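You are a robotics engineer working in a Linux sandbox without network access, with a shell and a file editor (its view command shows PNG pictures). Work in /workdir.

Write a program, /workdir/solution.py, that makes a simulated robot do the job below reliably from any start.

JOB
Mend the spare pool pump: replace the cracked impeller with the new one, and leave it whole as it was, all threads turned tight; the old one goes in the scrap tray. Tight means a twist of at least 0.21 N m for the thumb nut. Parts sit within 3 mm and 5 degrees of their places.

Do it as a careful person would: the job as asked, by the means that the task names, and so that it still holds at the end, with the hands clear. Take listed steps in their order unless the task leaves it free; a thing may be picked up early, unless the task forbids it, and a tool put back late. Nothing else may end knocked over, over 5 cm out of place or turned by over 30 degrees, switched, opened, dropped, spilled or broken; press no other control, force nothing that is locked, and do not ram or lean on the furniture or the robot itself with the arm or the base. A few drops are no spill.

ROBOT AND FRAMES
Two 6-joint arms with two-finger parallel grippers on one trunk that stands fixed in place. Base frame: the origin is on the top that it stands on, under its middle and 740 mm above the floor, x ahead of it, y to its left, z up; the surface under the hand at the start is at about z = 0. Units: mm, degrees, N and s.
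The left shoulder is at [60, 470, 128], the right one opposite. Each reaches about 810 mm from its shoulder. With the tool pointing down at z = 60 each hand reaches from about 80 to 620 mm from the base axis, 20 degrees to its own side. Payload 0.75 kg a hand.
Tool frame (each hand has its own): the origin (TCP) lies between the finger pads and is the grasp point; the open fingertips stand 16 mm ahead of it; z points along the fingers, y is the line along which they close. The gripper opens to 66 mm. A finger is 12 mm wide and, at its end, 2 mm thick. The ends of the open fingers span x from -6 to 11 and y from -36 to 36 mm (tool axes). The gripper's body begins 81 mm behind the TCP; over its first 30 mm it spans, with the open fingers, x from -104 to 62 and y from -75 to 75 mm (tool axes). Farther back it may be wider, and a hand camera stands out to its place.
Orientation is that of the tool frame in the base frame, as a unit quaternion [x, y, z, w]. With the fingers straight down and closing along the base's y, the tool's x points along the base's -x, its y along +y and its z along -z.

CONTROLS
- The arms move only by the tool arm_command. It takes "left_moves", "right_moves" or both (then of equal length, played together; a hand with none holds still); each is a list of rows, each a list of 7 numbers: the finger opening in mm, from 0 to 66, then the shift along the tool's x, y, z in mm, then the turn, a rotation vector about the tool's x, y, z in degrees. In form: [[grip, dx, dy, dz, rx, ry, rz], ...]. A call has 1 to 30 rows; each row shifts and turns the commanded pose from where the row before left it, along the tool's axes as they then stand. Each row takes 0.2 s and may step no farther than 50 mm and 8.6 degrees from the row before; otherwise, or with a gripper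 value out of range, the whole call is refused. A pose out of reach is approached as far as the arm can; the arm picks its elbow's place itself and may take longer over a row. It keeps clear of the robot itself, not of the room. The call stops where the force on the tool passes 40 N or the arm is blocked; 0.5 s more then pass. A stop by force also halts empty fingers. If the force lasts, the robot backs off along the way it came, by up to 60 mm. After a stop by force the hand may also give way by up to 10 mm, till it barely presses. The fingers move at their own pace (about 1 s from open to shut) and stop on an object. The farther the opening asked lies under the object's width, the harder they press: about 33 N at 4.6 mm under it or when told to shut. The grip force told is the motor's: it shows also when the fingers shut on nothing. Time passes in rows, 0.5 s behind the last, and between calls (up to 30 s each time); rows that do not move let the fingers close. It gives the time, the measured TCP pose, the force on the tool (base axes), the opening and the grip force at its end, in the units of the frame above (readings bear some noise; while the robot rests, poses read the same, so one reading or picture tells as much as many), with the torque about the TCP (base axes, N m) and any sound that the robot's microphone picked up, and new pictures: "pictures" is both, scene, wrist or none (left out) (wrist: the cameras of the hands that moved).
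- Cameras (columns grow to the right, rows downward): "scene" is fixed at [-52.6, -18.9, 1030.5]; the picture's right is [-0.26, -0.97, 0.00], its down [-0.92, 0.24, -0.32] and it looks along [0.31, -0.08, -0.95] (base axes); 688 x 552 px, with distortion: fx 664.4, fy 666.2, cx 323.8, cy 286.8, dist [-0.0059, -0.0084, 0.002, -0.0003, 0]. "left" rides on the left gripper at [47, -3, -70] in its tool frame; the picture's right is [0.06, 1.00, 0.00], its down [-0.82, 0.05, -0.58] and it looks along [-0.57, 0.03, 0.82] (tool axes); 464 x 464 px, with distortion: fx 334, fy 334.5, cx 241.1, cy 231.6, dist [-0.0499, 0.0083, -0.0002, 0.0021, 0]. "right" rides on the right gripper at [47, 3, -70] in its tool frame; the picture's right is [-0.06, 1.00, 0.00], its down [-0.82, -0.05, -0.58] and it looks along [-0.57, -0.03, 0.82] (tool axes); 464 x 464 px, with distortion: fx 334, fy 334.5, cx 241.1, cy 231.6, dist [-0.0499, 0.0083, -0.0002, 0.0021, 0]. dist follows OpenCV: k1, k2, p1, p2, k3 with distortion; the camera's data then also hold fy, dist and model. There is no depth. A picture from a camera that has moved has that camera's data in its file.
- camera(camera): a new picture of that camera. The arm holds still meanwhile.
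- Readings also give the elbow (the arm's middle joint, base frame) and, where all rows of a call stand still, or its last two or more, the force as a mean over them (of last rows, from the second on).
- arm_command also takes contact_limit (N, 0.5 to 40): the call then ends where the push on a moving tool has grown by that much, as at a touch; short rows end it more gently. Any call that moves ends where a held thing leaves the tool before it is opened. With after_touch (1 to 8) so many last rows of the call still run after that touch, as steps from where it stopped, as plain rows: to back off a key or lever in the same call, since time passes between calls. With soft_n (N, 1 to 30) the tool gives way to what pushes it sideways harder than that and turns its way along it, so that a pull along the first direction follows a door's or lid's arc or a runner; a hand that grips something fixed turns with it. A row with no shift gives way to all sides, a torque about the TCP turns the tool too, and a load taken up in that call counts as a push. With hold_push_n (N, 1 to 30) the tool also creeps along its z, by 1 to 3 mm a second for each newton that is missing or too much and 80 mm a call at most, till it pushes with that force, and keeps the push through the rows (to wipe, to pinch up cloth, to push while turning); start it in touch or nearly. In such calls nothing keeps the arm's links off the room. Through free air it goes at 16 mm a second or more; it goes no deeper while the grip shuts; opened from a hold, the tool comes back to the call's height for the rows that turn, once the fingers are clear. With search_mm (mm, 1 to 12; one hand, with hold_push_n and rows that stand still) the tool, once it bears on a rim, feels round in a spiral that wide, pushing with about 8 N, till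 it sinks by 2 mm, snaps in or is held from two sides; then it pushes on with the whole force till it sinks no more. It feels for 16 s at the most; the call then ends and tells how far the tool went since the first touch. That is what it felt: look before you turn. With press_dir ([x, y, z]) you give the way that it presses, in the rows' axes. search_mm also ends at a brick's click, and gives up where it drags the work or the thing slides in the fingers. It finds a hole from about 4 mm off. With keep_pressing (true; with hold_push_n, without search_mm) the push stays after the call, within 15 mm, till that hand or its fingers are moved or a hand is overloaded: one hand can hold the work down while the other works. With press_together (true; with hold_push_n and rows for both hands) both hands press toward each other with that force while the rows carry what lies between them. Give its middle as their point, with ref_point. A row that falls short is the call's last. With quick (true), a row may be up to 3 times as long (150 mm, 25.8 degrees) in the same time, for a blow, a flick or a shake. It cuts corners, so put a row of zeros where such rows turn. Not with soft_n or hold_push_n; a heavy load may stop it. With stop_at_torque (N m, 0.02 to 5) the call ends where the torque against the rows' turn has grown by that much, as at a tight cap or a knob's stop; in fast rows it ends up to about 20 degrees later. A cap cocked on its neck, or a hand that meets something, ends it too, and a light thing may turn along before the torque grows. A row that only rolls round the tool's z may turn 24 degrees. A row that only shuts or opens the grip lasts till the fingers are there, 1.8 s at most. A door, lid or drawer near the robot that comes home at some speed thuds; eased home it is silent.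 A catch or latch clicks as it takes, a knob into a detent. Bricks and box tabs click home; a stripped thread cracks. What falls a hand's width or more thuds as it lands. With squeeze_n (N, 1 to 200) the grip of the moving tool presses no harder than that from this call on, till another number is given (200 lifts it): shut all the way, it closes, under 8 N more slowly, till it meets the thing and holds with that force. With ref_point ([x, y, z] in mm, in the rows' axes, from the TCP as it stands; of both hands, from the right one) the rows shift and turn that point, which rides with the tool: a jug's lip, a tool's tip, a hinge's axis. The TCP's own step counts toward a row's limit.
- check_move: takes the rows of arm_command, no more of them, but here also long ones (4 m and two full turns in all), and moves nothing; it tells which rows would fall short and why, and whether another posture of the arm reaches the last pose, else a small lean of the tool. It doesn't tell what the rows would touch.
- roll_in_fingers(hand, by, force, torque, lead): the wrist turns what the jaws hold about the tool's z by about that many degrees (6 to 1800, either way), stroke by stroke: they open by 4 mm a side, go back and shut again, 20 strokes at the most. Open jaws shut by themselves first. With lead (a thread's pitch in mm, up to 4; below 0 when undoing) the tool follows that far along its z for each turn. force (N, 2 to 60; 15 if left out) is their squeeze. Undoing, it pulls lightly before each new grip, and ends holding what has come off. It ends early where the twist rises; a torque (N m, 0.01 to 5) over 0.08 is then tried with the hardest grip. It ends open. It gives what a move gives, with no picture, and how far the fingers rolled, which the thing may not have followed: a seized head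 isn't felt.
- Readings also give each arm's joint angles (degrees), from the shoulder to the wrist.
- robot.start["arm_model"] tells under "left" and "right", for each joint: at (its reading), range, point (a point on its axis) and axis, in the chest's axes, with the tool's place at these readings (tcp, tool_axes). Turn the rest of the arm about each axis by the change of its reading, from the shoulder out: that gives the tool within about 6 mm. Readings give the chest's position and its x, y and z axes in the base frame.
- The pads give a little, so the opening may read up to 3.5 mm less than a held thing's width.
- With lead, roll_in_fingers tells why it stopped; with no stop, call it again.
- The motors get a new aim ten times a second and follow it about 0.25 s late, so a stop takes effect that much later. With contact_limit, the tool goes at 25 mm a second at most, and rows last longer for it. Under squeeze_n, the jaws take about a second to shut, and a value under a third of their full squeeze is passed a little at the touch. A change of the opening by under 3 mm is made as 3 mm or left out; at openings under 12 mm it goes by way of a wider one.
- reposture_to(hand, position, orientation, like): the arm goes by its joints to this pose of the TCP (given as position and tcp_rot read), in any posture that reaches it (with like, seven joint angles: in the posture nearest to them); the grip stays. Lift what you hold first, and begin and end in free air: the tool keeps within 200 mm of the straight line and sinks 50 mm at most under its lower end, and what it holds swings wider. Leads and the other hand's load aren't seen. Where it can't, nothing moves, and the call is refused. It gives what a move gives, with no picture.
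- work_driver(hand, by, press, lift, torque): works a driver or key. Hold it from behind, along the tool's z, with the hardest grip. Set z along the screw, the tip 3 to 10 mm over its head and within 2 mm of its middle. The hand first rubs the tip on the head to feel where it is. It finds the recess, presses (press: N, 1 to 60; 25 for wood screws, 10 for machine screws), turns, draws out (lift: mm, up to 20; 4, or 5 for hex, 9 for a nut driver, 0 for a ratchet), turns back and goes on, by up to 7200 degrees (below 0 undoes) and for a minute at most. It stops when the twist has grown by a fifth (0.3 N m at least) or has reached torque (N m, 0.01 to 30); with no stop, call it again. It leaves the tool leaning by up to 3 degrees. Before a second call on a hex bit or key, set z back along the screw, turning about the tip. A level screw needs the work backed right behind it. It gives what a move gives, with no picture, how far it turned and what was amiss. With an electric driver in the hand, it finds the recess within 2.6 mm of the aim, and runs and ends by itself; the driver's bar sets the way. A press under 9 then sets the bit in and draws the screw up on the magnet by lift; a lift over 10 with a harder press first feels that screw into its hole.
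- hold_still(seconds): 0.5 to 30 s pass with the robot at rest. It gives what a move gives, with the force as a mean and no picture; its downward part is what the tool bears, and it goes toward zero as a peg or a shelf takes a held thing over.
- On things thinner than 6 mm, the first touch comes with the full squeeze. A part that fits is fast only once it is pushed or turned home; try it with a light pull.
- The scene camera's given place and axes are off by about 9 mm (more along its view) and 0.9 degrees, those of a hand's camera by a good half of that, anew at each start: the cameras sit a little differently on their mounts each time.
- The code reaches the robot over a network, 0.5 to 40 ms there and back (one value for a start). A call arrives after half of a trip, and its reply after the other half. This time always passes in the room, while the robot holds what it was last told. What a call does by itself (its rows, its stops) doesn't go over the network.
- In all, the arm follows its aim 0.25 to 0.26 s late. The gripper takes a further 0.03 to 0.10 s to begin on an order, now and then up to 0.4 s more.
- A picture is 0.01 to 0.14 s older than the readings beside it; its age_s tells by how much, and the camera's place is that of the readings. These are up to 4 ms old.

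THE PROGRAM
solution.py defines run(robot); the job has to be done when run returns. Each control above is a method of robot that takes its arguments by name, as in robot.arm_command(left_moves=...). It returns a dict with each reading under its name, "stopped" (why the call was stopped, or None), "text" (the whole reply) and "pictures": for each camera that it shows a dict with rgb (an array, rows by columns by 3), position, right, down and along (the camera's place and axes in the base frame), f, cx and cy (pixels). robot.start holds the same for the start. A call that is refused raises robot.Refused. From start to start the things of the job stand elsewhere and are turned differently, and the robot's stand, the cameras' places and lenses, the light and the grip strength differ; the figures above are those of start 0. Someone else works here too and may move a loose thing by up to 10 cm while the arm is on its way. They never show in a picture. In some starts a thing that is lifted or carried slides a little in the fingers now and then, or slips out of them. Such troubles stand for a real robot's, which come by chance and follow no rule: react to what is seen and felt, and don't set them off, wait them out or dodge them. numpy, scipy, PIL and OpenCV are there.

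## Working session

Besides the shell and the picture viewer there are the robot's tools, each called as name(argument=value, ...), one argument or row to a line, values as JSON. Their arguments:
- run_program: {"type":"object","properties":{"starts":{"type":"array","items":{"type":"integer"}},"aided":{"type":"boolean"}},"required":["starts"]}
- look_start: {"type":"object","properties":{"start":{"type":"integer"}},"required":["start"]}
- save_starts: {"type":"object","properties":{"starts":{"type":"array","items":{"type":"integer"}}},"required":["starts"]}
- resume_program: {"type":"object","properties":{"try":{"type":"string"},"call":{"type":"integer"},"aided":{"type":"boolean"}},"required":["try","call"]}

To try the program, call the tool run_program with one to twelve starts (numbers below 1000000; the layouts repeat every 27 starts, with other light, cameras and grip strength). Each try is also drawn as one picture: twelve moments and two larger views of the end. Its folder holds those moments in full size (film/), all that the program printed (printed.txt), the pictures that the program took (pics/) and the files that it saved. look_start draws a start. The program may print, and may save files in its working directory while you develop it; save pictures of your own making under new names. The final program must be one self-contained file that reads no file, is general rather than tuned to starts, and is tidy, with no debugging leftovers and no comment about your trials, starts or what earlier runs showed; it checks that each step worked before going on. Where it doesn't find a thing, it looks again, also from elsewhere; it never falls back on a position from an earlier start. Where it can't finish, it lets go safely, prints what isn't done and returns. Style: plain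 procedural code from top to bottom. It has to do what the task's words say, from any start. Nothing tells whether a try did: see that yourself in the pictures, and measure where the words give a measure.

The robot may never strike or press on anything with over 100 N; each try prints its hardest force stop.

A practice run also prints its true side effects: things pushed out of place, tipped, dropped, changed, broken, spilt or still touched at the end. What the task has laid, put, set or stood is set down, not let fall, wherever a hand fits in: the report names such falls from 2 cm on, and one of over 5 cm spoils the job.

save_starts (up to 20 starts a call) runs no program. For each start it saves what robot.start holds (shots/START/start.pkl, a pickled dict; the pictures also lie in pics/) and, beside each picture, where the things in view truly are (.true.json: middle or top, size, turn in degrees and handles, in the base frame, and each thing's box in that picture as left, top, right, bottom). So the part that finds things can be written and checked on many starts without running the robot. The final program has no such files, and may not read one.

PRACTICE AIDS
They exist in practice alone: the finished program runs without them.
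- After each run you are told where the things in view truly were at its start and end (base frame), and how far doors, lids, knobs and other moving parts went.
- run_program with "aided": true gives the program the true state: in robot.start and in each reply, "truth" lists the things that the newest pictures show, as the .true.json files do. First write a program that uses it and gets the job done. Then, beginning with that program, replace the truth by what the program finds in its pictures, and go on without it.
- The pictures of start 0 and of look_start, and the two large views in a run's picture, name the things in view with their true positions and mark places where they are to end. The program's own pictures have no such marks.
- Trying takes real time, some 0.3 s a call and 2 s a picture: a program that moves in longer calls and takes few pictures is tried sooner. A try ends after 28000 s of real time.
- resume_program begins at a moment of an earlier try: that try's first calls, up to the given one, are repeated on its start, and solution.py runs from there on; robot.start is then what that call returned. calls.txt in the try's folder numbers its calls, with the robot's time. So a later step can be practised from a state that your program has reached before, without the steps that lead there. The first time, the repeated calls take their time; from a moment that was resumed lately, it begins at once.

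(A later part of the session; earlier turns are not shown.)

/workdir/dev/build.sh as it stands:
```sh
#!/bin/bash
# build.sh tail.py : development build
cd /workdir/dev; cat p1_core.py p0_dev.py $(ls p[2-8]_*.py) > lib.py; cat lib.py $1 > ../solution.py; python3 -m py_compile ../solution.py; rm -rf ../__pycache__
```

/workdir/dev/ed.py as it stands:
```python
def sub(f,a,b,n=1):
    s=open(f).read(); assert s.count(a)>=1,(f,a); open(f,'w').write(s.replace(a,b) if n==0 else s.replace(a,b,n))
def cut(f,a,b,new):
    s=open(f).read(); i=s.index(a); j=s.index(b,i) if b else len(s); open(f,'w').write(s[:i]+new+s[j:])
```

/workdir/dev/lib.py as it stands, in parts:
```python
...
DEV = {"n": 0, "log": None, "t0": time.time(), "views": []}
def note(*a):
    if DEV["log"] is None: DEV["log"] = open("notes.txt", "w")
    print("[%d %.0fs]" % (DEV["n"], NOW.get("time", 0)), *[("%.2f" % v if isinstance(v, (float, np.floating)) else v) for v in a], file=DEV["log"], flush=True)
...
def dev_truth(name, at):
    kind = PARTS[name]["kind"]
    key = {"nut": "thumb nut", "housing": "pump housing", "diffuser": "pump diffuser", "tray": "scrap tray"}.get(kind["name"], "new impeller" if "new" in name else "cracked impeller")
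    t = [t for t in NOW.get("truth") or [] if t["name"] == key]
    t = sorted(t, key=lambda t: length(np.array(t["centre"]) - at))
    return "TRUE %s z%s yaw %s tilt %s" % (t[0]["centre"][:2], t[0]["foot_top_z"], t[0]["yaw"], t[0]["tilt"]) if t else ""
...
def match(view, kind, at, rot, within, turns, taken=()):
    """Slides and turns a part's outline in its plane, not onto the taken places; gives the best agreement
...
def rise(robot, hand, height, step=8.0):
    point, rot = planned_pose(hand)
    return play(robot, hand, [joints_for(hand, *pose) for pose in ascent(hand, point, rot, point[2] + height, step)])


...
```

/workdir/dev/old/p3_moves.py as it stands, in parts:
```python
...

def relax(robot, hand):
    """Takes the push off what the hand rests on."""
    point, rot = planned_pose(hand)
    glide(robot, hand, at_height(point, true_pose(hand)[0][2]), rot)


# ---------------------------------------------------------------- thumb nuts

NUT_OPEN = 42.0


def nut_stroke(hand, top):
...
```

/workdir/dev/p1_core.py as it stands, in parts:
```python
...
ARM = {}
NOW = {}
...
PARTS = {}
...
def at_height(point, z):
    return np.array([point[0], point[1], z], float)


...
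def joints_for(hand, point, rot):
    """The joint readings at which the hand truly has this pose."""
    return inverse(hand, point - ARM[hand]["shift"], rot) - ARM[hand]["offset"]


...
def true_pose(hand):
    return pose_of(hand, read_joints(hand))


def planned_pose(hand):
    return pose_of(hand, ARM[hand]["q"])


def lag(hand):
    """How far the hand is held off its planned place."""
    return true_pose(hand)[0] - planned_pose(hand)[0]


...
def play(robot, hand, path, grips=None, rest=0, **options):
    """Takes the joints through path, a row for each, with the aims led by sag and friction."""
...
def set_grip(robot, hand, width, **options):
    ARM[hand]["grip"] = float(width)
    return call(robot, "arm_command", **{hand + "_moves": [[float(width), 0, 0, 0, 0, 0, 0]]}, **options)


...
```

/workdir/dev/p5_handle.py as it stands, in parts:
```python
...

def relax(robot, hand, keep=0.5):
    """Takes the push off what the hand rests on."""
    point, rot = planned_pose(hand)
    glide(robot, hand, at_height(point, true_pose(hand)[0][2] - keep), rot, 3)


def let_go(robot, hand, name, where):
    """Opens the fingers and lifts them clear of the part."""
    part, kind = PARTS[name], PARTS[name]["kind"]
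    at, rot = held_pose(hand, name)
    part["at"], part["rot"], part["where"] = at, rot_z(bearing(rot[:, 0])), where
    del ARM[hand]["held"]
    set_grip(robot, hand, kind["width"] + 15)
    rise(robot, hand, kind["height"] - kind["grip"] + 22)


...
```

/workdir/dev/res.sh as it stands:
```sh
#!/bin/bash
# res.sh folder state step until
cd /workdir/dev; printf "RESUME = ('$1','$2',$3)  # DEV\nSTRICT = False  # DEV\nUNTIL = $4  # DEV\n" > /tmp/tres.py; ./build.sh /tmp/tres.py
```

```bash
cd /workdir/runs; grep -h -B14 "FITTED new impeller" 065_start1001/notes.txt 065_start72/notes.txt 065_start99991/notes.txt | cut -c1-190
```

```text
[447 934s] settle 3 [ 0.3   0.34 -0.38] [ 0.01 -0.03  0.08] [ 0.1   0.12 -0.34 -0.05  0.21 -0.09]
[448 935s]   lower [382.27  65.12 195.74] [ 0.1  -0.4   1.43] [9.8, -10.5, 3.6]
[449 936s]   lower [382.26  64.83 191.34] [ 0.09 -0.69  0.26] [9.3, -11.4, 3.4]
[450 937s]   lower [381.75  65.23 189.73] [-0.42 -0.28  1.89] [8.7, -9.7, 6.3]
[451 938s]   lower [381.64  65.34 186.73] [-0.52 -0.18  2.12] [8.8, -8.0, 4.9]
[452 939s]   lower [381.74  65.24 183.03] [-0.43 -0.27  1.65] [7.8, -8.9, 3.8]
[453 940s]   lower [381.73  65.16 176.23] [-0.44 -0.36 -1.92] [10.1, -11.9, 2.7]
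[454 941s]   lower [381.63  65.36 175.23] [-0.54 -0.16  0.31] [8.0, -8.9, 1.8]
[455 942s]   lower [381.63  65.27 174.11] [-0.54 -0.25  2.43] [8.3, -9.7, 4.0]
[456 943s]   lower [381.52  65.27 174.11] [-0.64 -0.25  5.67] [6.8, -7.1, 5.6]
[456 943s] probe new impeller 0 foot 143.18 [-0.64 -0.25  5.67] TRUE [383.0, 70.0] z[142.0, 173.0] yaw -30.0 tilt 0
[457 944s]   lower [381.42  65.37 174.11] [-0.75 -0.14  8.83] [6.2, -7.9, 7.8]
[458 945s]   lower [381.42  65.38 174.09] [-0.75 -0.13 11.98] [5.4, -6.1, 9.3]
[462 949s] sight new impeller score 0.65 q 0.74 [378.45  68.19 143.22] 58.78 [-0.08  0.17] moved [-0.1   0.03 -0.39] TRUE [383.0, 71.0] z[142.0, 173.0] yaw -30.0 tilt 0
[462 949s] FITTED new impeller True [-0.62  0.33  0.31] -0.44 [-0.08  0.17]
--
[421 819s]   lower [351.43 102.49 194.72] [ 0.6  -0.4   2.89] [4.4, -8.0, 2.5]
[422 820s]   lower [352.14 102.98 189.92] [1.31 0.08 1.38] [7.0, -10.0, 2.7]
[423 821s]   lower [352.04 102.67 188.42] [ 1.22 -0.22  3.17] [6.2, -9.7, 3.1]
[424 822s]   lower [351.05 102.67 186.62] [ 0.22 -0.23  4.67] [4.3, -8.4, 7.5]
[425 823s]   lower [350.86 102.95 181.82] [0.03 0.06 3.16] [5.6, -6.5, 3.6]
[426 824s]   lower [350.87 102.94 177.82] [0.04 0.05 2.45] [0.1, -1.3, 0.3]
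[427 824s]   lower [350.68 103.02 172.42] [-0.14  0.13  0.34] [2.6, -4.8, 3.2]
[428 826s]   lower [350.89 102.92 171.02] [0.06 0.03 2.24] [-0.5, -0.7, 3.5]
[429 826s]   lower [350.99 102.92 170.42] [0.16 0.03 4.93] [2.6, -4.6, 12.2]
[429 826s] probe new impeller 0 foot 142.22 [0.16 0.03 4.93] TRUE [349.0, 106.0] z[142.0, 173.0] yaw 90.0 tilt 0
[430 827s]   lower [350.99 102.92 170.42] [0.16 0.02 7.29] [1.5, -3.8, 14.4]
[431 828s]   lower [350.99 103.02 170.42] [0.17 0.12 9.64] [2.1, -2.5, 15.0]
[432 829s]   lower [351.   103.01 170.42] [ 0.17  0.12 11.99] [-0.9, -1.8, 17.4]
[436 834s] sight new impeller score 0.68 q 0.80 [347.75 105.21 143.45] 118.82 [-0.32 -0.94] moved [-0.18 -0.09 -4.05] TRUE [348.0, 106.0] z[142.0, 174.0] yaw 89.0 tilt 1
[436 834s] FITTED new impeller True [-0.08 -0.08  1.08] -0.91 [-0.32 -0.94]
--
[419 849s]   lower [344.15  98.32 195.4 ] [ 0.9  -0.9   0.83] [4.4, -4.9, 3.7]
[420 850s]   lower [344.15  98.72 192.82] [ 0.9  -0.5   1.52] [6.0, -6.7, 5.7]
[421 851s]   lower [343.26  99.92 189.06] [0.01 0.71 1.04] [7.2, -7.2, 6.6]
[422 852s]   lower [342.96  99.83 185.76] [-0.29  0.61  1.01] [5.1, -6.1, 3.4]
[423 852s]   lower [343.06  99.83 183.66] [-0.19  0.61  2.18] [5.2, -4.5, 4.6]
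[424 853s]   lower [342.96 100.23 178.86] [-0.29  1.01  0.66] [5.5, -4.3, 4.3]
[425 854s]   lower [343.07 100.03 173.25] [-0.18  0.81 -1.68] [5.0, -5.5, 5.5]
[426 855s]   lower [343.07 100.03 173.25] [-0.18  0.81  1.59] [4.6, -4.2, 9.3]
[427 856s]   lower [343.07 100.04 173.2 ] [-0.18  0.82  4.82] [3.5, -3.5, 12.4]
[427 856s] probe new impeller 0 foot 142.61 [-0.18  0.82  4.82] TRUE [348.0, 106.0] z[142.0, 173.0] yaw -150.0 tilt 0
[428 857s]   lower [343.07 100.03 173.09] [-0.18  0.81  7.1 ] [1.2, -1.6, 15.3]
[429 858s]   lower [343.08 100.14 173.06] [-0.17  0.92  9.46] [0.4, -0.8, 14.9]
[430 859s]   lower [343.08 100.14 173.01] [-0.17  0.92 11.81] [0.8, -0.7, 17.4]
[434 864s] sight new impeller score 0.62 q 0.81 [339.91 103.49 143.49] 59.45 [ 0.32 -0.37] moved [-0.7   0.35  0.  ] TRUE [348.0, 106.0] z[142.0, 174.0] yaw -150.0 tilt 1
[434 864s] FITTED new impeller True [0.02 0.27 0.95] -0.37 [ 0.32 -0.37]
```

```bash
cd /workdir/dev; grep CHECKPOINT ../runs/065_start72/notes.txt | tr '\n' ' '; cat > t19.py <<'EOF'
RESUME = ('065_start72', 's8', 8)
STRICT = False
UNTIL = 15
plain_close, plain_check = close_on, check_hold
HIGH = {("housing", "pump"): 17, ("diffuser", "pump"): 7, ("housing", "table"): 15, ("diffuser", "table"): 8}
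FORGET = {}
def close_on(robot, hand, name, hold):
    up = HIGH.pop((name, PARTS[name]["where"]), 0)
    if up:
        rise(robot, hand, up, 4)
        note("TEST grip higher", name, up)
        if PARTS[name]["where"] == "pump": FORGET[name] = [2, hold]
    plain_close(robot, hand, name, hold)
def check_hold(robot, hand, name):
    slid = plain_check(robot, hand, name)
    note("TEST slid", name, slid)
    if name in FORGET:
        FORGET[name][0] -= 1
        if FORGET[name][0] == 0:
            PARTS[name]["hold"] = FORGET.pop(name)[1]
            note("TEST forgot", name)
    return slid
EOF
./build.sh t19.py
```

```text
[0 0s] CHECKPOINT s0 [29 52s] CHECKPOINT s1 [59 108s] CHECKPOINT s2 [59 108s] CHECKPOINT s3 [59 108s] CHECKPOINT s4 [104 207s] CHECKPOINT s5 [150 310s] CHECKPOINT s6 [216 499s] CHECKPOINT s7 [262 595s] CHECKPOINT s8 [295 639s] CHECKPOINT s9 [326 677s] CHECKPOINT s10 [359 716s] CHECKPOINT s11 [398 778s] CHECKPOINT s12 [436 834s] CHECKPOINT s13 [467 872s] CHECKPOINT s14 [509 919s] CHECKPOINT s15 [598 1056s] CHECKPOINT s16 [751 1303s] CHECKPOINT s17 [859 1454s] CHECKPOINT s18 
```

resume_program(
  try="065_start72",
  call=262,
  aided=true,
)

```text
start 72: the program ran to its end; ended at 978 s after 288 calls; force stops 0; side effects: none; picture: runs/066_start72/film.png
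truly, at the start (base frame, mm): new impeller middle [252.0, -17.0, 16.0], turned -40.0 degrees; pump diffuser middle [348.0, 106.0, 161.0], turned -90.0 degrees; pump housing middle [334.0, 106.0, 181.0], turned -90.0 degrees; thumb nut middle [303.0, 152.0, 202.0], turned -90.0 degrees; thumb nut middle [394.0, 152.0, 202.0], turned -90.0 degrees; thumb nut middle [303.0, 61.0, 202.0], turned -90.0 degrees; thumb nut middle [394.0, 61.0, 202.0], turned -90.0 degrees; cracked impeller middle [348.0, 106.0, 158.0], turned -90.0 degrees; spare scrap top [328.0, -244.0, 4.0], turned -90.0 degrees; scrap tray middle [328.0, -244.0, 15.0], turned -90.0 degrees
truly, at the end (base frame, mm): new impeller middle [348.0, 106.0, 158.0], turned 90.0 degrees; pump diffuser middle [348.0, 107.0, 161.0], turned -91.0 degrees; pump housing middle [335.0, 105.0, 181.0], turned -90.0 degrees; thumb nut middle [472.0, 249.0, 10.0], turned -75.0 degrees; thumb nut middle [280.0, 290.0, 10.0], turned -76.0 degrees; thumb nut middle [349.0, 297.0, 10.0], turned -17.0 degrees; cracked impeller middle [325.0, -245.0, 20.0], turned -129.0 degrees; spare scrap top [328.0, -244.0, 4.0], turned -90.0 degrees; leaflet middle [614.0, -136.0, 133.0], turned -92.0 degrees; scrap tray middle [328.0, -244.0, 15.0], turned -90.0 degrees
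Mishap: the new impeller isn't in its seat.
Mishap: the diffuser has slid in the fingers.
Mishap: the housing has slid in the fingers.
```

```bash
cd /workdir/runs; grep -v "settle\|lower" 066_start72/notes.txt | cut -c1-215
```

```text
[262 595s] CHECKPOINT s8
[262 595s] PICK left housing 0.00
[264 600s] sight housing score 0.56 q 0.79 [347.8  105.16 138.09] 0.09 [ 0.08 -0.4 ] moved [-0.2   0.27  0.09] TRUE [334.0, 106.0] z[138.0, 224.0] yaw -90.0 tilt 0
[267 606s] around housing q 0.82 [0.12 0.06 0.31] [-0.06 -0.18 -0.  ]
[269 609s] TEST grip higher housing 17
[270 610s] closed housing 47.10 [-0.94  0.06  0.18] 32.60
[271 614s] lifted 47.10 [-0.36 -0.96 -2.21] [-9.0, 12.7, -10.9]
[272 614s] hold housing q 0.83 [ 1.89 -0.17 24.67] d [-1.84 -0.02 17.67] [-0.13 -0.2  -0.  ] at [348.11 104.73 190.04] 0.01 TRUE [335.0, 106.0] z[190.0, 276.0] yaw -90.0 tilt 0
[272 614s] TEST slid housing 17.74
[272 614s] parking housing 0.97 [160. 200.   0.]
[274 620s] hold housing q 0.83 [ 2.39  0.13 24.63] d [ 1.37  0.34 -0.04] [-0.03  0.72  0.  ] at [157.9  199.55  37.56] -18.32 TRUE [145.0, 203.0] z[36.0, 125.0] yaw -108.0 tilt 1
[274 620s] TEST slid housing 0.58
[274 620s] TEST forgot housing
[284 630s] hold housing q 0.83 [ 2.69  0.17 24.01] d [ 0.68  0.37 16.99] [-0.16  1.24  0.61] at [161.02 195.72   0.1 ] -18.47 TRUE [148.0, 199.0] z[0.0, 86.0] yaw -108.0 tilt 0
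[284 630s] TEST slid housing 17.03
[288 635s] sight housing score 0.67 q 0.83 [159.59 198.33  -0.05] -18.78 [-0.04 -0.53] moved [-0.18 -1.5  -0.41] TRUE [147.0, 202.0] z[0.0, 86.0] yaw -109.0 tilt 0
[288 635s] CHECKPOINT s9
[288 635s] PICK left diffuser 0.00
[290 640s] sight diffuser score 0.60 q 0.91 [347.69 105.18 138.48] 0.03 [-0.03 -0.27] moved [-0.31  0.29  0.48] TRUE [348.0, 106.0] z[138.0, 184.0] yaw -90.0 tilt 0
[294 644s] around diffuser q 0.89 [ 0.    0.05 -0.13] [ 0.02 -0.03  0.02]
[298 648s] TEST grip higher diffuser 7
[299 650s] closed diffuser 38.40 [ 0.19  1.22 -0.6 ] 33.00
[300 651s] lifted 38.40 [ 0.63  0.5  -0.66] [-7.7, 9.6, -5.4]
[301 652s] hold diffuser q 0.76 [ 1.64 -0.05 14.03] d [-1.74  0.1   7.03] [-0.21  0.17  3.23] at [348.58 105.25 161.  ] -3.07 TRUE [349.0, 106.0] z[161.0, 207.0] yaw -90.0 tilt 0
[301 652s] TEST slid diffuser 7.27
[301 652s] parking diffuser 1.22 [510. 340.   0.]
[303 658s] hold diffuser q 0.87 [ 1.65 -0.14 13.73] d [-0.02 -0.08 -0.31] [-0.01 -0.06 -2.95] at [513.37 340.22  40.63] 35.31 TRUE [513.0, 341.0] z[40.0, 86.0] yaw -55.0 tilt 0
[303 658s] TEST slid diffuser 0.32
[303 658s] TEST forgot diffuser
[316 670s] hold diffuser q 0.67 [ 1.45  0.2  13.94] d [-1.84  0.13  6.93] [0.1  0.3  3.56] at [512.45 338.15   0.56] 28.80 TRUE [512.0, 339.0] z[0.0, 46.0] yaw -58.0 tilt 0
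[316 670s] TEST slid diffuser 7.23
[320 675s] sight diffuser score 0.52 q 0.86 [510.38 339.09   0.32] 31.70 [ 0.18 -0.29] moved [ 0.12 -0.35 -0.57] TRUE [510.0, 340.0] z[0.0, 46.0] yaw -58.0 tilt 0
[320 675s] CHECKPOINT s10
[320 675s] PICK left old impeller 0.00
[322 680s] sight old impeller score 0.70 q 0.81 [347.79 105.25 142.69] -0.30 [-0.25 -0.12] moved [-0.21  0.36  0.69] TRUE [348.0, 106.0] z[142.0, 173.0] yaw -90.0 tilt 0
[326 685s] around old impeller q 0.83 [ 0.06 -0.13 -0.26] [-0.04  0.02  0.07]
[328 687s] closed old impeller 21.70 [ 0.8 -0.5  1. ] 33.40
[329 689s] lifted 21.70 [-0.56  0.78 -1.08] [-6.7, 6.9, -5.2]
[330 690s] hold old impeller q 0.81 [ 4.35 -0.18  8.47] d [ 0.92 -0.08  1.47] [-0.22  0.17 -0.12] at [346.22 106.67 167.59] -0.12 TRUE [347.0, 108.0] z[166.0, 198.0] yaw -90.0 tilt 0
[330 690s] TEST slid old impeller 1.71
[330 690s] parking old impeller 1.81 [160.  40.   0.]
[332 694s] hold old impeller q 0.80 [ 4.12 -0.08  8.93] d [-0.23  0.1   0.46] [-0.02  0.01 -0.35] at [159.8   41.46  40.51] 0.10 TRUE [160.0, 42.0] z[40.0, 72.0] yaw -90.0 tilt 1
[332 694s] TEST slid old impeller 0.52
[349 710s] sight old impeller score 0.71 q 0.82 [157.24  42.64  -0.72] -0.28 [-0.02 -0.32] moved [ 0.35  0.32 -1.47] TRUE [157.0, 42.0] z[0.0, 31.0] yaw -90.0 tilt 0
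[349 710s] CHECKPOINT s11
[353 724s] sight scrap tray score 0.82 q 0.95 [ 326.8  -246.2     1.23] -0.22 [0. 0.] moved [-2.17  0.41 -0.68] TRUE [328.0, -244.0] z[0.0, 30.0] yaw -90.0 tilt 0
[353 724s] in tray? [-170.68  288.19   -1.94]
[353 724s] PICK right old impeller 1.03
[355 731s] sight old impeller score 0.72 q 0.84 [158.35  41.93  -1.03] -0.53 [0.14 0.13] moved [ 1.11 -0.71 -0.31] TRUE [157.0, 42.0] z[0.0, 31.0] yaw -90.0 tilt 0
[358 734s] around old impeller q 0.86 [0.35 0.01 0.21] [-0.03  0.06  0.02]
[362 738s] closed old impeller 20.80 [-0.16  0.   -1.11] 33.60
[363 740s] lifted 20.80 [-0.35 -1.43 -1.58] [-1.0, 0.2, -4.8]
[364 740s] hold old impeller q 0.84 [ 3.14 -0.92  4.97] d [-0.17 -1.05 -2.04] [0.34 0.44 0.48] at [158.14  40.    13.09] -0.65 TRUE [157.0, 40.0] z[13.0, 45.0] yaw -91.0 tilt 1
[364 740s] TEST slid old impeller 2.25
[366 747s] hold old impeller q 0.84 [ 2.95 -1.02  5.11] d [-0.32 -0.13  0.14] [ 0.09 -0.28  0.16] at [ 328.13 -248.79   44.39] -40.55 TRUE [328.0, -247.0] z[43.0, 74.0] yaw -130.0 tilt 0
[366 747s] TEST slid old impeller 0.26
[383 763s] sight old impeller score 0.69 q 0.84 [ 325.83 -246.47    4.76] -38.70 [-0.01 -0.01] moved [-1.42  1.98 -0.39] TRUE [325.0, -245.0] z[4.0, 35.0] yaw -129.0 tilt 0
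[386 772s] sight scrap tray score 0.84 q 0.96 [ 326.66 -246.04    1.09] -0.27 [-0.  0.] moved [-0.14  0.17 -0.14] TRUE [328.0, -244.0] z[0.0, 30.0] yaw -90.0 tilt 0
[386 772s] in tray? [-0.83 -0.44  3.67]
[386 772s] CHECKPOINT s12
[386 772s] PICK left new impeller 4.86
[391 789s] sight new impeller score 0.67 q 0.83 [251.39 -16.51  -0.22] -10.31 [-0.26 -0.08] moved [-0.93  1.57  0.42] TRUE [252.0, -17.0] z[0.0, 31.0] yaw -40.0 tilt 0
[394 792s] around new impeller q 0.76 [-0.11  0.03 -0.05] [-0.   -0.05  0.02]
[396 794s] closed new impeller 21.10 [-0.5   1.4  -0.39] 33.20
[397 795s] lifted 21.10 [-1.41  3.41 -3.86] [-1.2, -0.8, -5.0]
[398 796s] hold new impeller q 0.78 [ 3.41 -0.37  5.69] d [-0.03 -0.48 -1.31] [ 0.27  0.15 -0.27] at [250.37 -12.62  10.06] -10.19 TRUE [251.0, -13.0] z[10.0, 42.0] yaw -40.0 tilt 0
[398 796s] TEST slid new impeller 1.36
[401 804s] hold new impeller q 0.80 [ 3.54 -0.36  5.22] d [ 0.05  0.11 -0.47] [-0.24 -0.2  -0.08] at [347.73 108.56 175.31] 120.04 TRUE [348.0, 110.0] z[175.0, 206.0] yaw 90.0 tilt 0
[401 804s] TEST slid new impeller 0.49
[415 818s] probe new impeller 0 foot 142.39 [-0.64  0.32  5.67] TRUE [349.0, 106.0] z[142.0, 173.0] yaw 90.0 tilt 0
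[421 824s] sight new impeller score 0.67 q 0.81 [347.78 105.41 144.86] 119.46 [-0.11 -0.02] moved [-0.28  0.58  0.38] TRUE [348.0, 106.0] z[144.0, 175.0] yaw 90.0 tilt 0
[421 824s] FITTED new impeller True [-0.07  0.29  2.43] -0.31 [-0.11 -0.02]
[421 824s] TROUBLE put_in new impeller the new impeller isn't in its seat
[421 824s] CHECKPOINT trouble421
[421 824s] PICK left new impeller 0.00
[423 827s] sight new impeller score 0.70 q 0.78 [347.73 105.32 144.9 ] 119.38 [-0.06 -0.04] moved [-0.05 -0.1   0.03] TRUE [348.0, 106.0] z[144.0, 175.0] yaw 90.0 tilt 0
[426 831s] around new impeller q 0.80 [ 0.08  0.08 -0.11] [0.1  0.03 0.29]
[427 832s] closed new impeller 21.70 [-0.4 -0.   0.2] 32.00
[428 834s] lifted 21.70 [-0.46  0.38  0.41] [-6.6, 9.9, -5.0]
[429 835s] hold new impeller q 0.80 [ 4.13 -0.24  7.39] d [ 0.66 -0.26  0.39] [ 0.06  0.07 -0.75] at [347.42 105.61 170.92] 119.45 TRUE [348.0, 107.0] z[170.0, 201.0] yaw 90.0 tilt 0
[429 835s] TEST slid new impeller 0.78
[431 838s] hold new impeller q 0.80 [ 4.   -0.18  7.46] d [-0.1   0.04  0.07] [0.04 0.07 0.08] at [347.93 103.27 176.85] 119.47 TRUE [348.0, 104.0] z[176.0, 208.0] yaw 90.0 tilt 0
[431 838s] TEST slid new impeller 0.16
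[442 848s] probe new impeller 0 foot 142.60 [0.26 0.23 5.46] TRUE [348.0, 106.0] z[142.0, 173.0] yaw 90.0 tilt 0
[448 855s] sight new impeller score 0.71 q 0.82 [347.63 105.61 143.  ] 119.14 [-0.08 -0.3 ] moved [-0.27  0.43  0.3 ] TRUE [348.0, 106.0] z[142.0, 174.0] yaw 90.0 tilt 0
[448 855s] FITTED new impeller True [-0.21  0.49  0.57] -0.63 [-0.08 -0.3 ]
[448 855s] CHECKPOINT s13
[448 855s] PICK left diffuser 0.02
[450 860s] sight diffuser score 0.55 q 0.85 [509.97 339.1    0.79] 31.67 [ 0.39 -0.21] moved [-0.41  0.01  0.47] TRUE [510.0, 340.0] z[0.0, 46.0] yaw -58.0 tilt 0
[454 864s] around diffuser q 0.86 [0.06 0.03 0.11] [-0.02 -0.05 -0.01]
[456 866s] TEST grip higher diffuser 8
[457 867s] closed diffuser 38.10 [-0.32  0.6  -0.18] 32.90
[458 868s] hold diffuser q 0.86 [ 2.28  0.01 13.17] d [-1.22  0.28  6.17] [-0.38  0.   -0.04] at [510.31 339.52   2.46] 31.50 TRUE [510.0, 340.0] z[1.0, 48.0] yaw -59.0 tilt 0
[458 868s] TEST slid diffuser 6.29
[458 868s] TROUBLE put_in diffuser the diffuser has slid in the fingers
[458 868s] CHECKPOINT trouble458
[463 874s] PICK left diffuser 0.03
[465 879s] sight diffuser score 0.51 q 0.83 [511.14 339.28   0.64] 31.04 [ 0.32 -0.21] moved [ 0.15  0.68 -0.41] TRUE [511.0, 340.0] z[0.0, 46.0] yaw -59.0 tilt 0
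[469 883s] around diffuser q 0.84 [ 0.16 -0.14  0.07] [-0.2  -0.12 -0.08]
[473 888s] closed diffuser 38.10 [-0.2 -0.2  0.2] 32.90
[474 889s] lifted 38.10 [-1.13 -0.61 -1.7 ] [1.1, 0.5, -5.7]
[475 890s] hold diffuser q 0.85 [ 2.77 -0.26  6.7 ] d [-0.62 -0.26 -0.3 ] [ 0.    0.15 -0.25] at [510.15 338.5   11.53] 30.73 TRUE [510.0, 340.0] z[11.0, 57.0] yaw -59.0 tilt 0
[475 890s] TEST slid diffuser 0.83
[477 895s] hold diffuser q 0.88 [ 3.15 -0.36  6.45] d [ 0.49  0.08 -0.25] [-0.26  0.17  0.  ] at [343.13 103.28 172.97] -0.27 TRUE [344.0, 104.0] z[172.0, 219.0] yaw -90.0 tilt 0
[477 895s] TEST slid diffuser 0.47
[491 908s] probe diffuser 0 foot 138.32 [0.57 0.31 4.15] TRUE [349.0, 106.0] z[138.0, 185.0] yaw -90.0 tilt 0
[495 912s] sight diffuser score 0.59 q 0.92 [347.44 106.1  138.4 ] -0.47 [-0.11 -0.24] moved [-0.05  0.75 -0.84] TRUE [348.0, 107.0] z[138.0, 184.0] yaw -91.0 tilt 0
[495 912s] FITTED diffuser True [-0.25  0.87  0.05] -0.46 [-0.11 -0.24]
[495 912s] CHECKPOINT s14
[495 912s] PICK left housing 0.00
[497 916s] sight housing score 0.60 q 0.77 [159.63 198.42  -0.03] -18.78 [-0.05 -0.5 ] moved [0.04 0.09 0.02] TRUE [147.0, 202.0] z[0.0, 86.0] yaw -109.0 tilt 0
[501 921s] around housing q 0.87 [ 0.13 -0.31  0.18] [-0.09 -0.17 -0.  ]
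[503 924s] TEST grip higher housing 15
[504 926s] closed housing 46.80 [-0.45  1.24 -0.45] 32.60
[505 926s] hold housing q 0.86 [ 1.72 -0.15 22.4 ] d [-1.37  0.3  15.4 ] [-0.37  0.34  0.  ] at [159.52 198.44   0.56] -18.75 TRUE [146.0, 202.0] z[0.0, 86.0] yaw -109.0 tilt 0
[505 926s] TEST slid housing 15.50
[505 926s] TROUBLE put_in housing the housing has slid in the fingers
[505 926s] CHECKPOINT trouble505
[510 933s] PICK left housing 0.00
[512 936s] sight housing score 0.57 q 0.77 [160.33 197.3    0.09] -19.10 [-0.05 -0.51] moved [ 0.47  0.06 -0.37] TRUE [147.0, 201.0] z[0.0, 86.0] yaw -109.0 tilt 0
[515 940s] around housing q 0.87 [-0.12 -0.05 -0.07] [-0.12 -0.23 -0.  ]
[516 942s] closed housing 46.80 [-0.3 -0.3 -0.4] 32.70
[517 943s] lifted 46.80 [-0.94  1.93 -0.93] [-0.1, -0.4, -8.7]
[518 944s] hold housing q 0.88 [ 4.12 -0.1   5.45] d [-0.11  0.17 -1.56] [-0.22 -0.61 -0.  ] at [158.99 199.88  13.29] -19.34 TRUE [146.0, 204.0] z[13.0, 100.0] yaw -109.0 tilt 0
[518 944s] TEST slid housing 1.67
[520 948s] hold housing q 0.88 [4.1  0.07 5.5 ] d [-0.2   0.06  0.05] [ 0.08 -0.15 -0.  ] at [346.81 107.23 217.2 ] 0.18 TRUE [333.0, 109.0] z[216.0, 303.0] yaw -90.0 tilt 0
[520 948s] TEST slid housing 0.17
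[546 973s] probe housing 0 foot 138.53 [-0.24  0.87  7.12] TRUE [335.0, 105.0] z[138.0, 224.0] yaw -90.0 tilt 0
[550 978s] sight housing score 0.49 q 0.75 [348.63 104.5  138.2 ] 0.02 [ 0.12 -0.4 ] moved [-0.34  0.21 -0.65] TRUE [335.0, 105.0] z[138.0, 224.0] yaw -90.0 tilt 0
[550 978s] FITTED housing True [ 0.71 -0.72 -0.2 ] -0.08 [ 0.12 -0.4 ]
[550 978s] CHECKPOINT s15
```

```bash
cd /workdir/runs; grep "^\[4\(1[0-9]\|2[01]\) " 066_start72/notes.txt | cut -c1-170; ls 066_start72; sed -n '150,162p' 066_start72/calls.txt | cut -c1-260; grep -h "FITTED new" 0[3-6]*/notes.txt | awk '{print}' | sed 's/.*True//' | tr -d '[]' | awk '{printf "%s ", $3}'; echo; grep -h "FITTED diffuser" 0[3-6]*/notes.txt | sed 's/.*True//' | tr -d '[]' | awk '{printf "%s ", $3}'
```

```text
[410 813s]   lower [351.25 102.86 184.53] [-0.27  0.16  2.15] [4.9, -8.1, 3.6]
[411 814s]   lower [351.06 102.95 181.23] [-0.46  0.25  2.13] [4.7, -7.0, 3.2]
[412 815s]   lower [350.97 102.74 175.73] [-0.55  0.04 -0.08] [5.1, -6.7, 3.5]
[413 816s]   lower [351.18 102.93 172.73] [-0.34  0.23  0.2 ] [-3.8, 4.9, -2.1]
[414 817s]   lower [350.88 102.92 171.63] [-0.64  0.23  2.39] [-0.2, -0.9, 7.3]
[415 818s]   lower [350.89 103.02 171.63] [-0.64  0.32  5.67] [1.6, -2.0, 13.8]
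[415 818s] probe new impeller 0 foot 142.39 [-0.64  0.32  5.67] TRUE [349.0, 106.0] z[142.0, 173.0] yaw 90.0 tilt 0
[416 818s]   lower [350.79 103.02 171.62] [-0.73  0.32  8.83] [2.0, -0.7, 15.5]
[417 819s]   lower [350.79 103.02 171.62] [-0.73  0.32 11.99] [0.3, 0.0, 17.6]
[421 824s] sight new impeller score 0.67 q 0.81 [347.78 105.41 144.86] 119.46 [-0.11 -0.02] moved [-0.28  0.58  0.38] TRUE [348.0, 106.0] z[144.0, 175.0] yaw 90.0 tilt 0
[421 824s] FITTED new impeller True [-0.07  0.29  2.43] -0.31 [-0.11 -0.02]
[421 824s] TROUBLE put_in new impeller the new impeller isn't in its seat
[421 824s] CHECKPOINT trouble421
[421 824s] PICK left new impeller 0.00
calls.txt
film
film.png
notes.txt
pics
printed.txt
solution.py
state_s10.pkl
state_s11.pkl
state_s12.pkl
state_s13.pkl
state_s14.pkl
state_s15.pkl
state_s8.pkl
state_s9.pkl
state_trouble421.pkl
state_trouble458.pkl
state_trouble505.pkl
views
150 310.1 s arm_command
151 314.2 s arm_command
152 314.9 s arm_command
153 315.7 s arm_command
154 316.7 s arm_command
155 317.6 s arm_command
156 319.4 s arm_command
157 320.2 s arm_command
158 321.2 s arm_command
159 322.1 s arm_command
160 325.4 s arm_command
161 329.6 s arm_command
162 334.9 s arm_command
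0.43 0.42 0.34 0.55 0.48 0.45 0.31 0.33 0.97 1.08 0.95 2.43 0.57 
0.07 0.44 0.34 0.07 0.17 0.22 -0.21 0.11 0.31 0.27 0.25 -0.23 0.05 
```

```bash
cd /workdir/runs; for f in 064_*/notes.txt; do grep -h -B3 "FITTED new" $f | grep -v "lower" | cut -c1-200; grep -h "probe new" $f | cut -c1-150; echo; done
python3 - <<'EOF'
import glob,re,numpy as np
for tag in ('parked','fitted'):
    Z=[]
    for f in glob.glob('/workdir/runs/06[456]*/notes.txt'):
        d=f[:-9]; nums={int(x.split('/')[-1][:4]) for x in glob.glob(d+'views/*_%s.pkl'%tag)}
        for l in open(f):
            m=re.match(r'\[(\d+) \S+ sight .*moved \[([^\]]*)\]',l)
            if m and int(m.group(1)) in nums: Z.append([float(x) for x in m.group(2).split()])
    Z=np.array(Z); print(tag,len(Z),np.percentile(Z[:,2],[0,5,25,50,75,95,100]).round(1))
EOF
```

```text
[452 911s] probe new impeller 1 foot 142.96 [-0.6   0.23  5.55] TRUE [384.0, 71.0] z[142.0, 173.0] yaw -28.0 tilt 0
[456 915s] sight new impeller score 0.64 q 0.77 [379.51  68.26 143.17] 60.71 [0.07 0.11] moved [-0.3  -0.   -0.79] TRUE [384.0, 71.0] z[142.0, 173.0] yaw -28.0 tilt 0
[456 915s] FITTED new impeller True [-0.24  0.47  0.42] 1.33 [0.07 0.11]
[439 899s] probe new impeller 0 foot 155.42 [-1.19 -0.59  8.26] TRUE [384.0, 71.0] z[154.0, 187.0] yaw -30.0 tilt 1
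[452 911s] probe new impeller 1 foot 142.96 [-0.6   0.23  5.55] TRUE [384.0, 71.0] z[142.0, 173.0] yaw -28.0 tilt 0

[438 893s] probe new impeller 0 foot 141.75 [0.83 0.25 5.01] TRUE [383.0, 71.0] z[142.0, 173.0] yaw -150.0 tilt 0
[442 897s] sight new impeller score 0.69 q 0.85 [377.84  66.29 142.28] 59.01 [-0.16  0.12] moved [0.18 0.2  0.45] TRUE [383.0, 71.0] z[142.0, 173.0] yaw -150.0 tilt 0
[442 897s] FITTED new impeller True [-0.12  0.59  0.34] -0.55 [-0.16  0.12]
[438 893s] probe new impeller 0 foot 141.75 [0.83 0.25 5.01] TRUE [383.0, 71.0] z[142.0, 173.0] yaw -150.0 tilt 0

[448 914s] probe new impeller 0 foot 142.34 [-0.26 -0.71  7.59] TRUE [348.0, 36.0] z[141.0, 174.0] yaw 30.0 tilt 1
[452 918s] sight new impeller score 0.71 q 0.83 [357.14  37.65 142.5 ] 59.84 [0.05 0.11] moved [ 0.27  0.03 -1.99] TRUE [348.0, 35.0] z[142.0, 173.0] yaw 30.0 tilt 0
[452 918s] FITTED new impeller True [0.05 0.16 0.55] -0.26 [0.05 0.11]
[448 914s] probe new impeller 0 foot 142.34 [-0.26 -0.71  7.59] TRUE [348.0, 36.0] z[141.0, 174.0] yaw 30.0 tilt 1

[427 818s] probe new impeller 1 foot 142.25 [ 0.14 -0.25  3.52] TRUE [348.0, 106.0] z[142.0, 173.0] yaw 91.0 tilt 0
[431 822s] sight new impeller score 0.70 q 0.80 [347.35 105.59 142.92] 120.79 [-0.21  0.08] moved [-0.21 -0.07  0.56] TRUE [348.0, 106.0] z[142.0, 173.0] yaw 91.0 tilt 0
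[431 822s] FITTED new impeller True [0.21 0.23 0.48] 1.12 [-0.21  0.08]
[417 808s] probe new impeller 0 foot 146.66 [0.01 0.47 8.75] TRUE [348.0, 106.0] z[145.0, 179.0] yaw 90.0 tilt 1
[427 818s] probe new impeller 1 foot 142.25 [ 0.14 -0.25  3.52] TRUE [348.0, 106.0] z[142.0, 173.0] yaw 91.0 tilt 0

[414 820s] probe new impeller 0 foot 142.27 [ 0.14 -0.38  6.9 ] TRUE [348.0, 106.0] z[142.0, 173.0] yaw -150.0 tilt 0
[418 824s] sight new impeller score 0.62 q 0.85 [340.26 102.69 142.57] 59.48 [-0.46  1.1 ] moved [ 0.04 -0.51 -3.42] TRUE [348.0, 106.0] z[141.0, 174.0] yaw -150.0 tilt 1
[418 824s] FITTED new impeller True [ 0.02 -0.18  0.45] -0.26 [-0.46  1.1 ]
[414 820s] probe new impeller 0 foot 142.27 [ 0.14 -0.38  6.9 ] TRUE [348.0, 106.0] z[142.0, 173.0] yaw -150.0 tilt 0

parked 84 [-4.1 -2.2 -1.2 -0.7 -0.4 -0.1  0.2]
fitted 33 [-4.1 -4.  -2.2 -1.1 -0.4  0.4  0.6]
```

```bash
cd /workdir/dev; grep -n "relax(" p*.py; python3 - <<'EOF'
from ed import *
cut('p5_handle.py','def relax(','def let_go(','''def relax(robot, hand):
    """Takes the push off what the hand rests on; the joints aren't led either way, so that it stays there."""
    point, rot = planned_pose(hand)
    q = joints_for(hand, at_height(point, true_pose(hand)[0][2] - 0.5), rot)
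    ARM[hand]["q"], ARM[hand]["lean"] = q, np.zeros(6)
    before = true_pose(hand)[0]  # DEV
    play(robot, hand, [q])
    note("relax", true_pose(hand)[0] - before, NOW[hand + "_ft_force"])  # DEV


''')
sub('p5_handle.py','''    set_grip(robot, hand, kind["width"] + 15)
    rise(''','''    set_grip(robot, hand, kind["width"] + 15)
    note("opened", name, lag(hand), NOW[hand + "_ft_force"], dev_truth(name, at))  # DEV
    rise(''')
EOF
./res.sh 065_start72 s8 8 17
```

```text
p5_handle.py:215:def relax(robot, hand, keep=0.5):
p5_handle.py:246:    relax(robot, hand)
p5_handle.py:350:    relax(robot, hand)
p6_nuts.py:96:            relax(robot, hand)
p7_job.py:113:            relax(robot, hand)
p7_job.py:116:            relax(robot, hand)
```

resume_program(
  try="065_start72",
  call=262,
  aided=true,
)

```text
start 72: the program ran to its end; ended at 1246 s after 422 calls; force stops 0; side effects: none; picture: runs/067_start72/film.png
truly, at the start (base frame, mm): new impeller middle [252.0, -17.0, 16.0], turned -40.0 degrees; pump diffuser middle [348.0, 106.0, 161.0], turned -90.0 degrees; pump housing middle [334.0, 106.0, 181.0], turned -90.0 degrees; thumb nut middle [303.0, 152.0, 202.0], turned -90.0 degrees; thumb nut middle [394.0, 152.0, 202.0], turned -90.0 degrees; thumb nut middle [303.0, 61.0, 202.0], turned -90.0 degrees; thumb nut middle [394.0, 61.0, 202.0], turned -90.0 degrees; cracked impeller middle [348.0, 106.0, 158.0], turned -90.0 degrees; spare scrap top [328.0, -244.0, 4.0], turned -90.0 degrees; scrap tray middle [328.0, -244.0, 15.0], turned -90.0 degrees
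truly, at the end (base frame, mm): new impeller middle [348.0, 106.0, 158.0], turned 90.0 degrees; pump diffuser middle [348.0, 107.0, 161.0], turned -90.0 degrees; pump housing middle [333.0, 106.0, 181.0], turned -90.0 degrees; thumb nut middle [303.0, 152.0, 202.0], turned 17.0 degrees; thumb nut middle [280.0, 290.0, 10.0], turned -76.0 degrees; thumb nut middle [394.0, 61.0, 202.0], turned 10.0 degrees; cracked impeller middle [328.0, -245.0, 20.0], turned -131.0 degrees; spare scrap top [328.0, -244.0, 4.0], turned -90.0 degrees; leaflet middle [614.0, -136.0, 133.0], turned -92.0 degrees; scrap tray middle [328.0, -244.0, 15.0], turned -90.0 degrees
The first nut is tight, at about 0.43 N m.
The third nut is tight, at about 0.42 N m.
```

```bash
cd /workdir/runs; grep -A1 "relax\|opened" $(ls -d 067*)/notes.txt | grep -v "^--" | cut -c1-200; grep FITTED 067*/notes.txt
```

```text
[287 631s] relax [-0.2  0.4  0. ] [1.1, -3.2, -3.4]
[288 632s] opened housing [ 0.2  -0.59  0.6 ] [0.4, -2.2, -3.6] TRUE [145.0, 203.0] z[0.0, 86.0] yaw -109.0 tilt 0
[290 634s] sight housing score 0.60 q 0.80 [158.63 198.83   0.3 ] -18.74 [-0.07 -0.49] moved [ 0.04  0.57 -0.24] TRUE [145.0, 203.0] z[0.0, 86.0] yaw -109.0 tilt 0
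[319 669s] relax [-1.1  0.6  0.3] [-1.5, 0.1, -0.4]
[320 670s] opened diffuser [-0.6  -1.09  0.8 ] [2.2, -1.4, 0.2] TRUE [510.0, 341.0] z[0.0, 46.0] yaw -55.0 tilt 0
[322 672s] sight diffuser score 0.51 q 0.81 [510.56 339.77   0.58] 35.38 [ 0.23 -0.29] moved [-0.09  0.47 -0.21] TRUE [510.0, 341.0] z[0.0, 46.0] yaw -55.0 tilt 0
[349 706s] relax [-0.91  1.7   0.21] [-0.7, 0.3, -2.2]
[350 706s] opened old impeller [0.37 2.72 0.81] [0.2, 0.4, -1.2] TRUE [151.0, 43.0] z[0.0, 31.0] yaw -92.0 tilt 0
[352 709s] sight old impeller score 0.69 q 0.82 [151.23  42.96  -0.52] -1.95 [-0.1  -0.25] moved [-0.02 -0.08 -0.5 ] TRUE [151.0, 43.0] z[0.0, 31.0] yaw -92.0 tilt 0
[381 757s] relax [-0.01  0.03  0.12] [-1.8, -1.6, 0.6]
[382 758s] opened old impeller [ 0.33 -0.28  0.43] [-1.8, -1.7, 0.6] TRUE [328.0, -245.0] z[4.0, 35.0] yaw -131.0 tilt 0
[384 760s] sight old impeller score 0.71 q 0.84 [ 328.78 -246.58    5.07] -41.15 [-0.04  0.  ] moved [-0.1  -0.06 -0.03] TRUE [328.0, -245.0] z[4.0, 35.0] yaw -131.0 tilt 0
[422 819s] relax [-0.01 -0.19  0.41] [-3.0, 2.6, -3.2]
[423 820s] opened new impeller [ 0.36 -0.27  0.91] [1.0, -2.0, 0.5] TRUE [348.0, 106.0] z[142.0, 174.0] yaw 90.0 tilt 1
[425 822s] sight new impeller score 0.65 q 0.80 [347.86 105.84 143.62] 119.16 [-0.57 -0.51] moved [0.27 0.37 0.84] TRUE [348.0, 106.0] z[142.0, 174.0] yaw 90.0 tilt 1
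[454 858s] relax [0.3 0.7 0.7] [-4.0, 5.2, -5.2]
[455 859s] opened diffuser [-0.54  1.71  1.4 ] [-5.0, 5.8, -3.3] TRUE [348.0, 107.0] z[138.0, 184.0] yaw -90.0 tilt 0
[457 861s] sight diffuser score 0.57 q 0.91 [347.2  105.98 138.52] -0.29 [-0.11 -0.27] moved [-0.08  0.14 -0.77] TRUE [348.0, 107.0] z[138.0, 184.0] yaw -90.0 tilt 0
[494 903s] relax [-0.4  0.7  0.3] [-5.6, 7.8, -7.1]
[495 904s] opened housing [-0.96 -0.6   4.7 ] [-7.0, 9.5, -5.6] TRUE [333.0, 106.0] z[138.0, 224.0] yaw -90.0 tilt 0
[497 907s] sight housing score 0.49 q 0.72 [346.82 105.34 137.94] 0.00 [ 0.06 -0.35] moved [-0.39  0.55 -1.12] TRUE [333.0, 106.0] z[138.0, 224.0] yaw -90.0 tilt 0
[525 951s] relax [ 0.   0.1 -0.1] [4.5, -4.9, 7.0]
[526 952s] opened first nut [ 0.7  -1.81 -0.1 ] [4.9, -5.5, 3.6] TRUE [303.0, 152.0] z[197.0, 216.0] yaw 87.0 tilt 0
[529 959s] sight first nut score 0.88 q 0.83 [301.95 150.92 198.59] -144.68 [-0. -0.] moved [-0.56  0.02  1.48] TRUE [303.0, 152.0] z[197.0, 216.0] yaw 87.0 tilt 0
[609 1074s] relax [-0.09  0.18 -0.09] [11.0, -10.0, 8.6]
[610 1074s] opened third nut [ 0.74 -1.58 -2.39] [11.8, -12.8, 6.8] TRUE [394.0, 61.0] z[198.0, 217.0] yaw -118.0 tilt 0
[613 1080s] sight third nut score 0.88 q 0.94 [393.4   58.99 197.4 ] -81.36 [ 0. -0.] moved [ 0.65 -0.03 -0.48] TRUE [394.0, 61.0] z[198.0, 217.0] yaw -118.0 tilt 0
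[425 822s] FITTED new impeller True [0.06 0.62 1.1 ] -0.65 [-0.57 -0.51]
[457 861s] FITTED diffuser True [-0.54  0.79  0.34] -0.28 [-0.11 -0.27]
[497 907s] FITTED housing True [-1.21  0.03 -0.25] -0.11 [ 0.06 -0.35]
```

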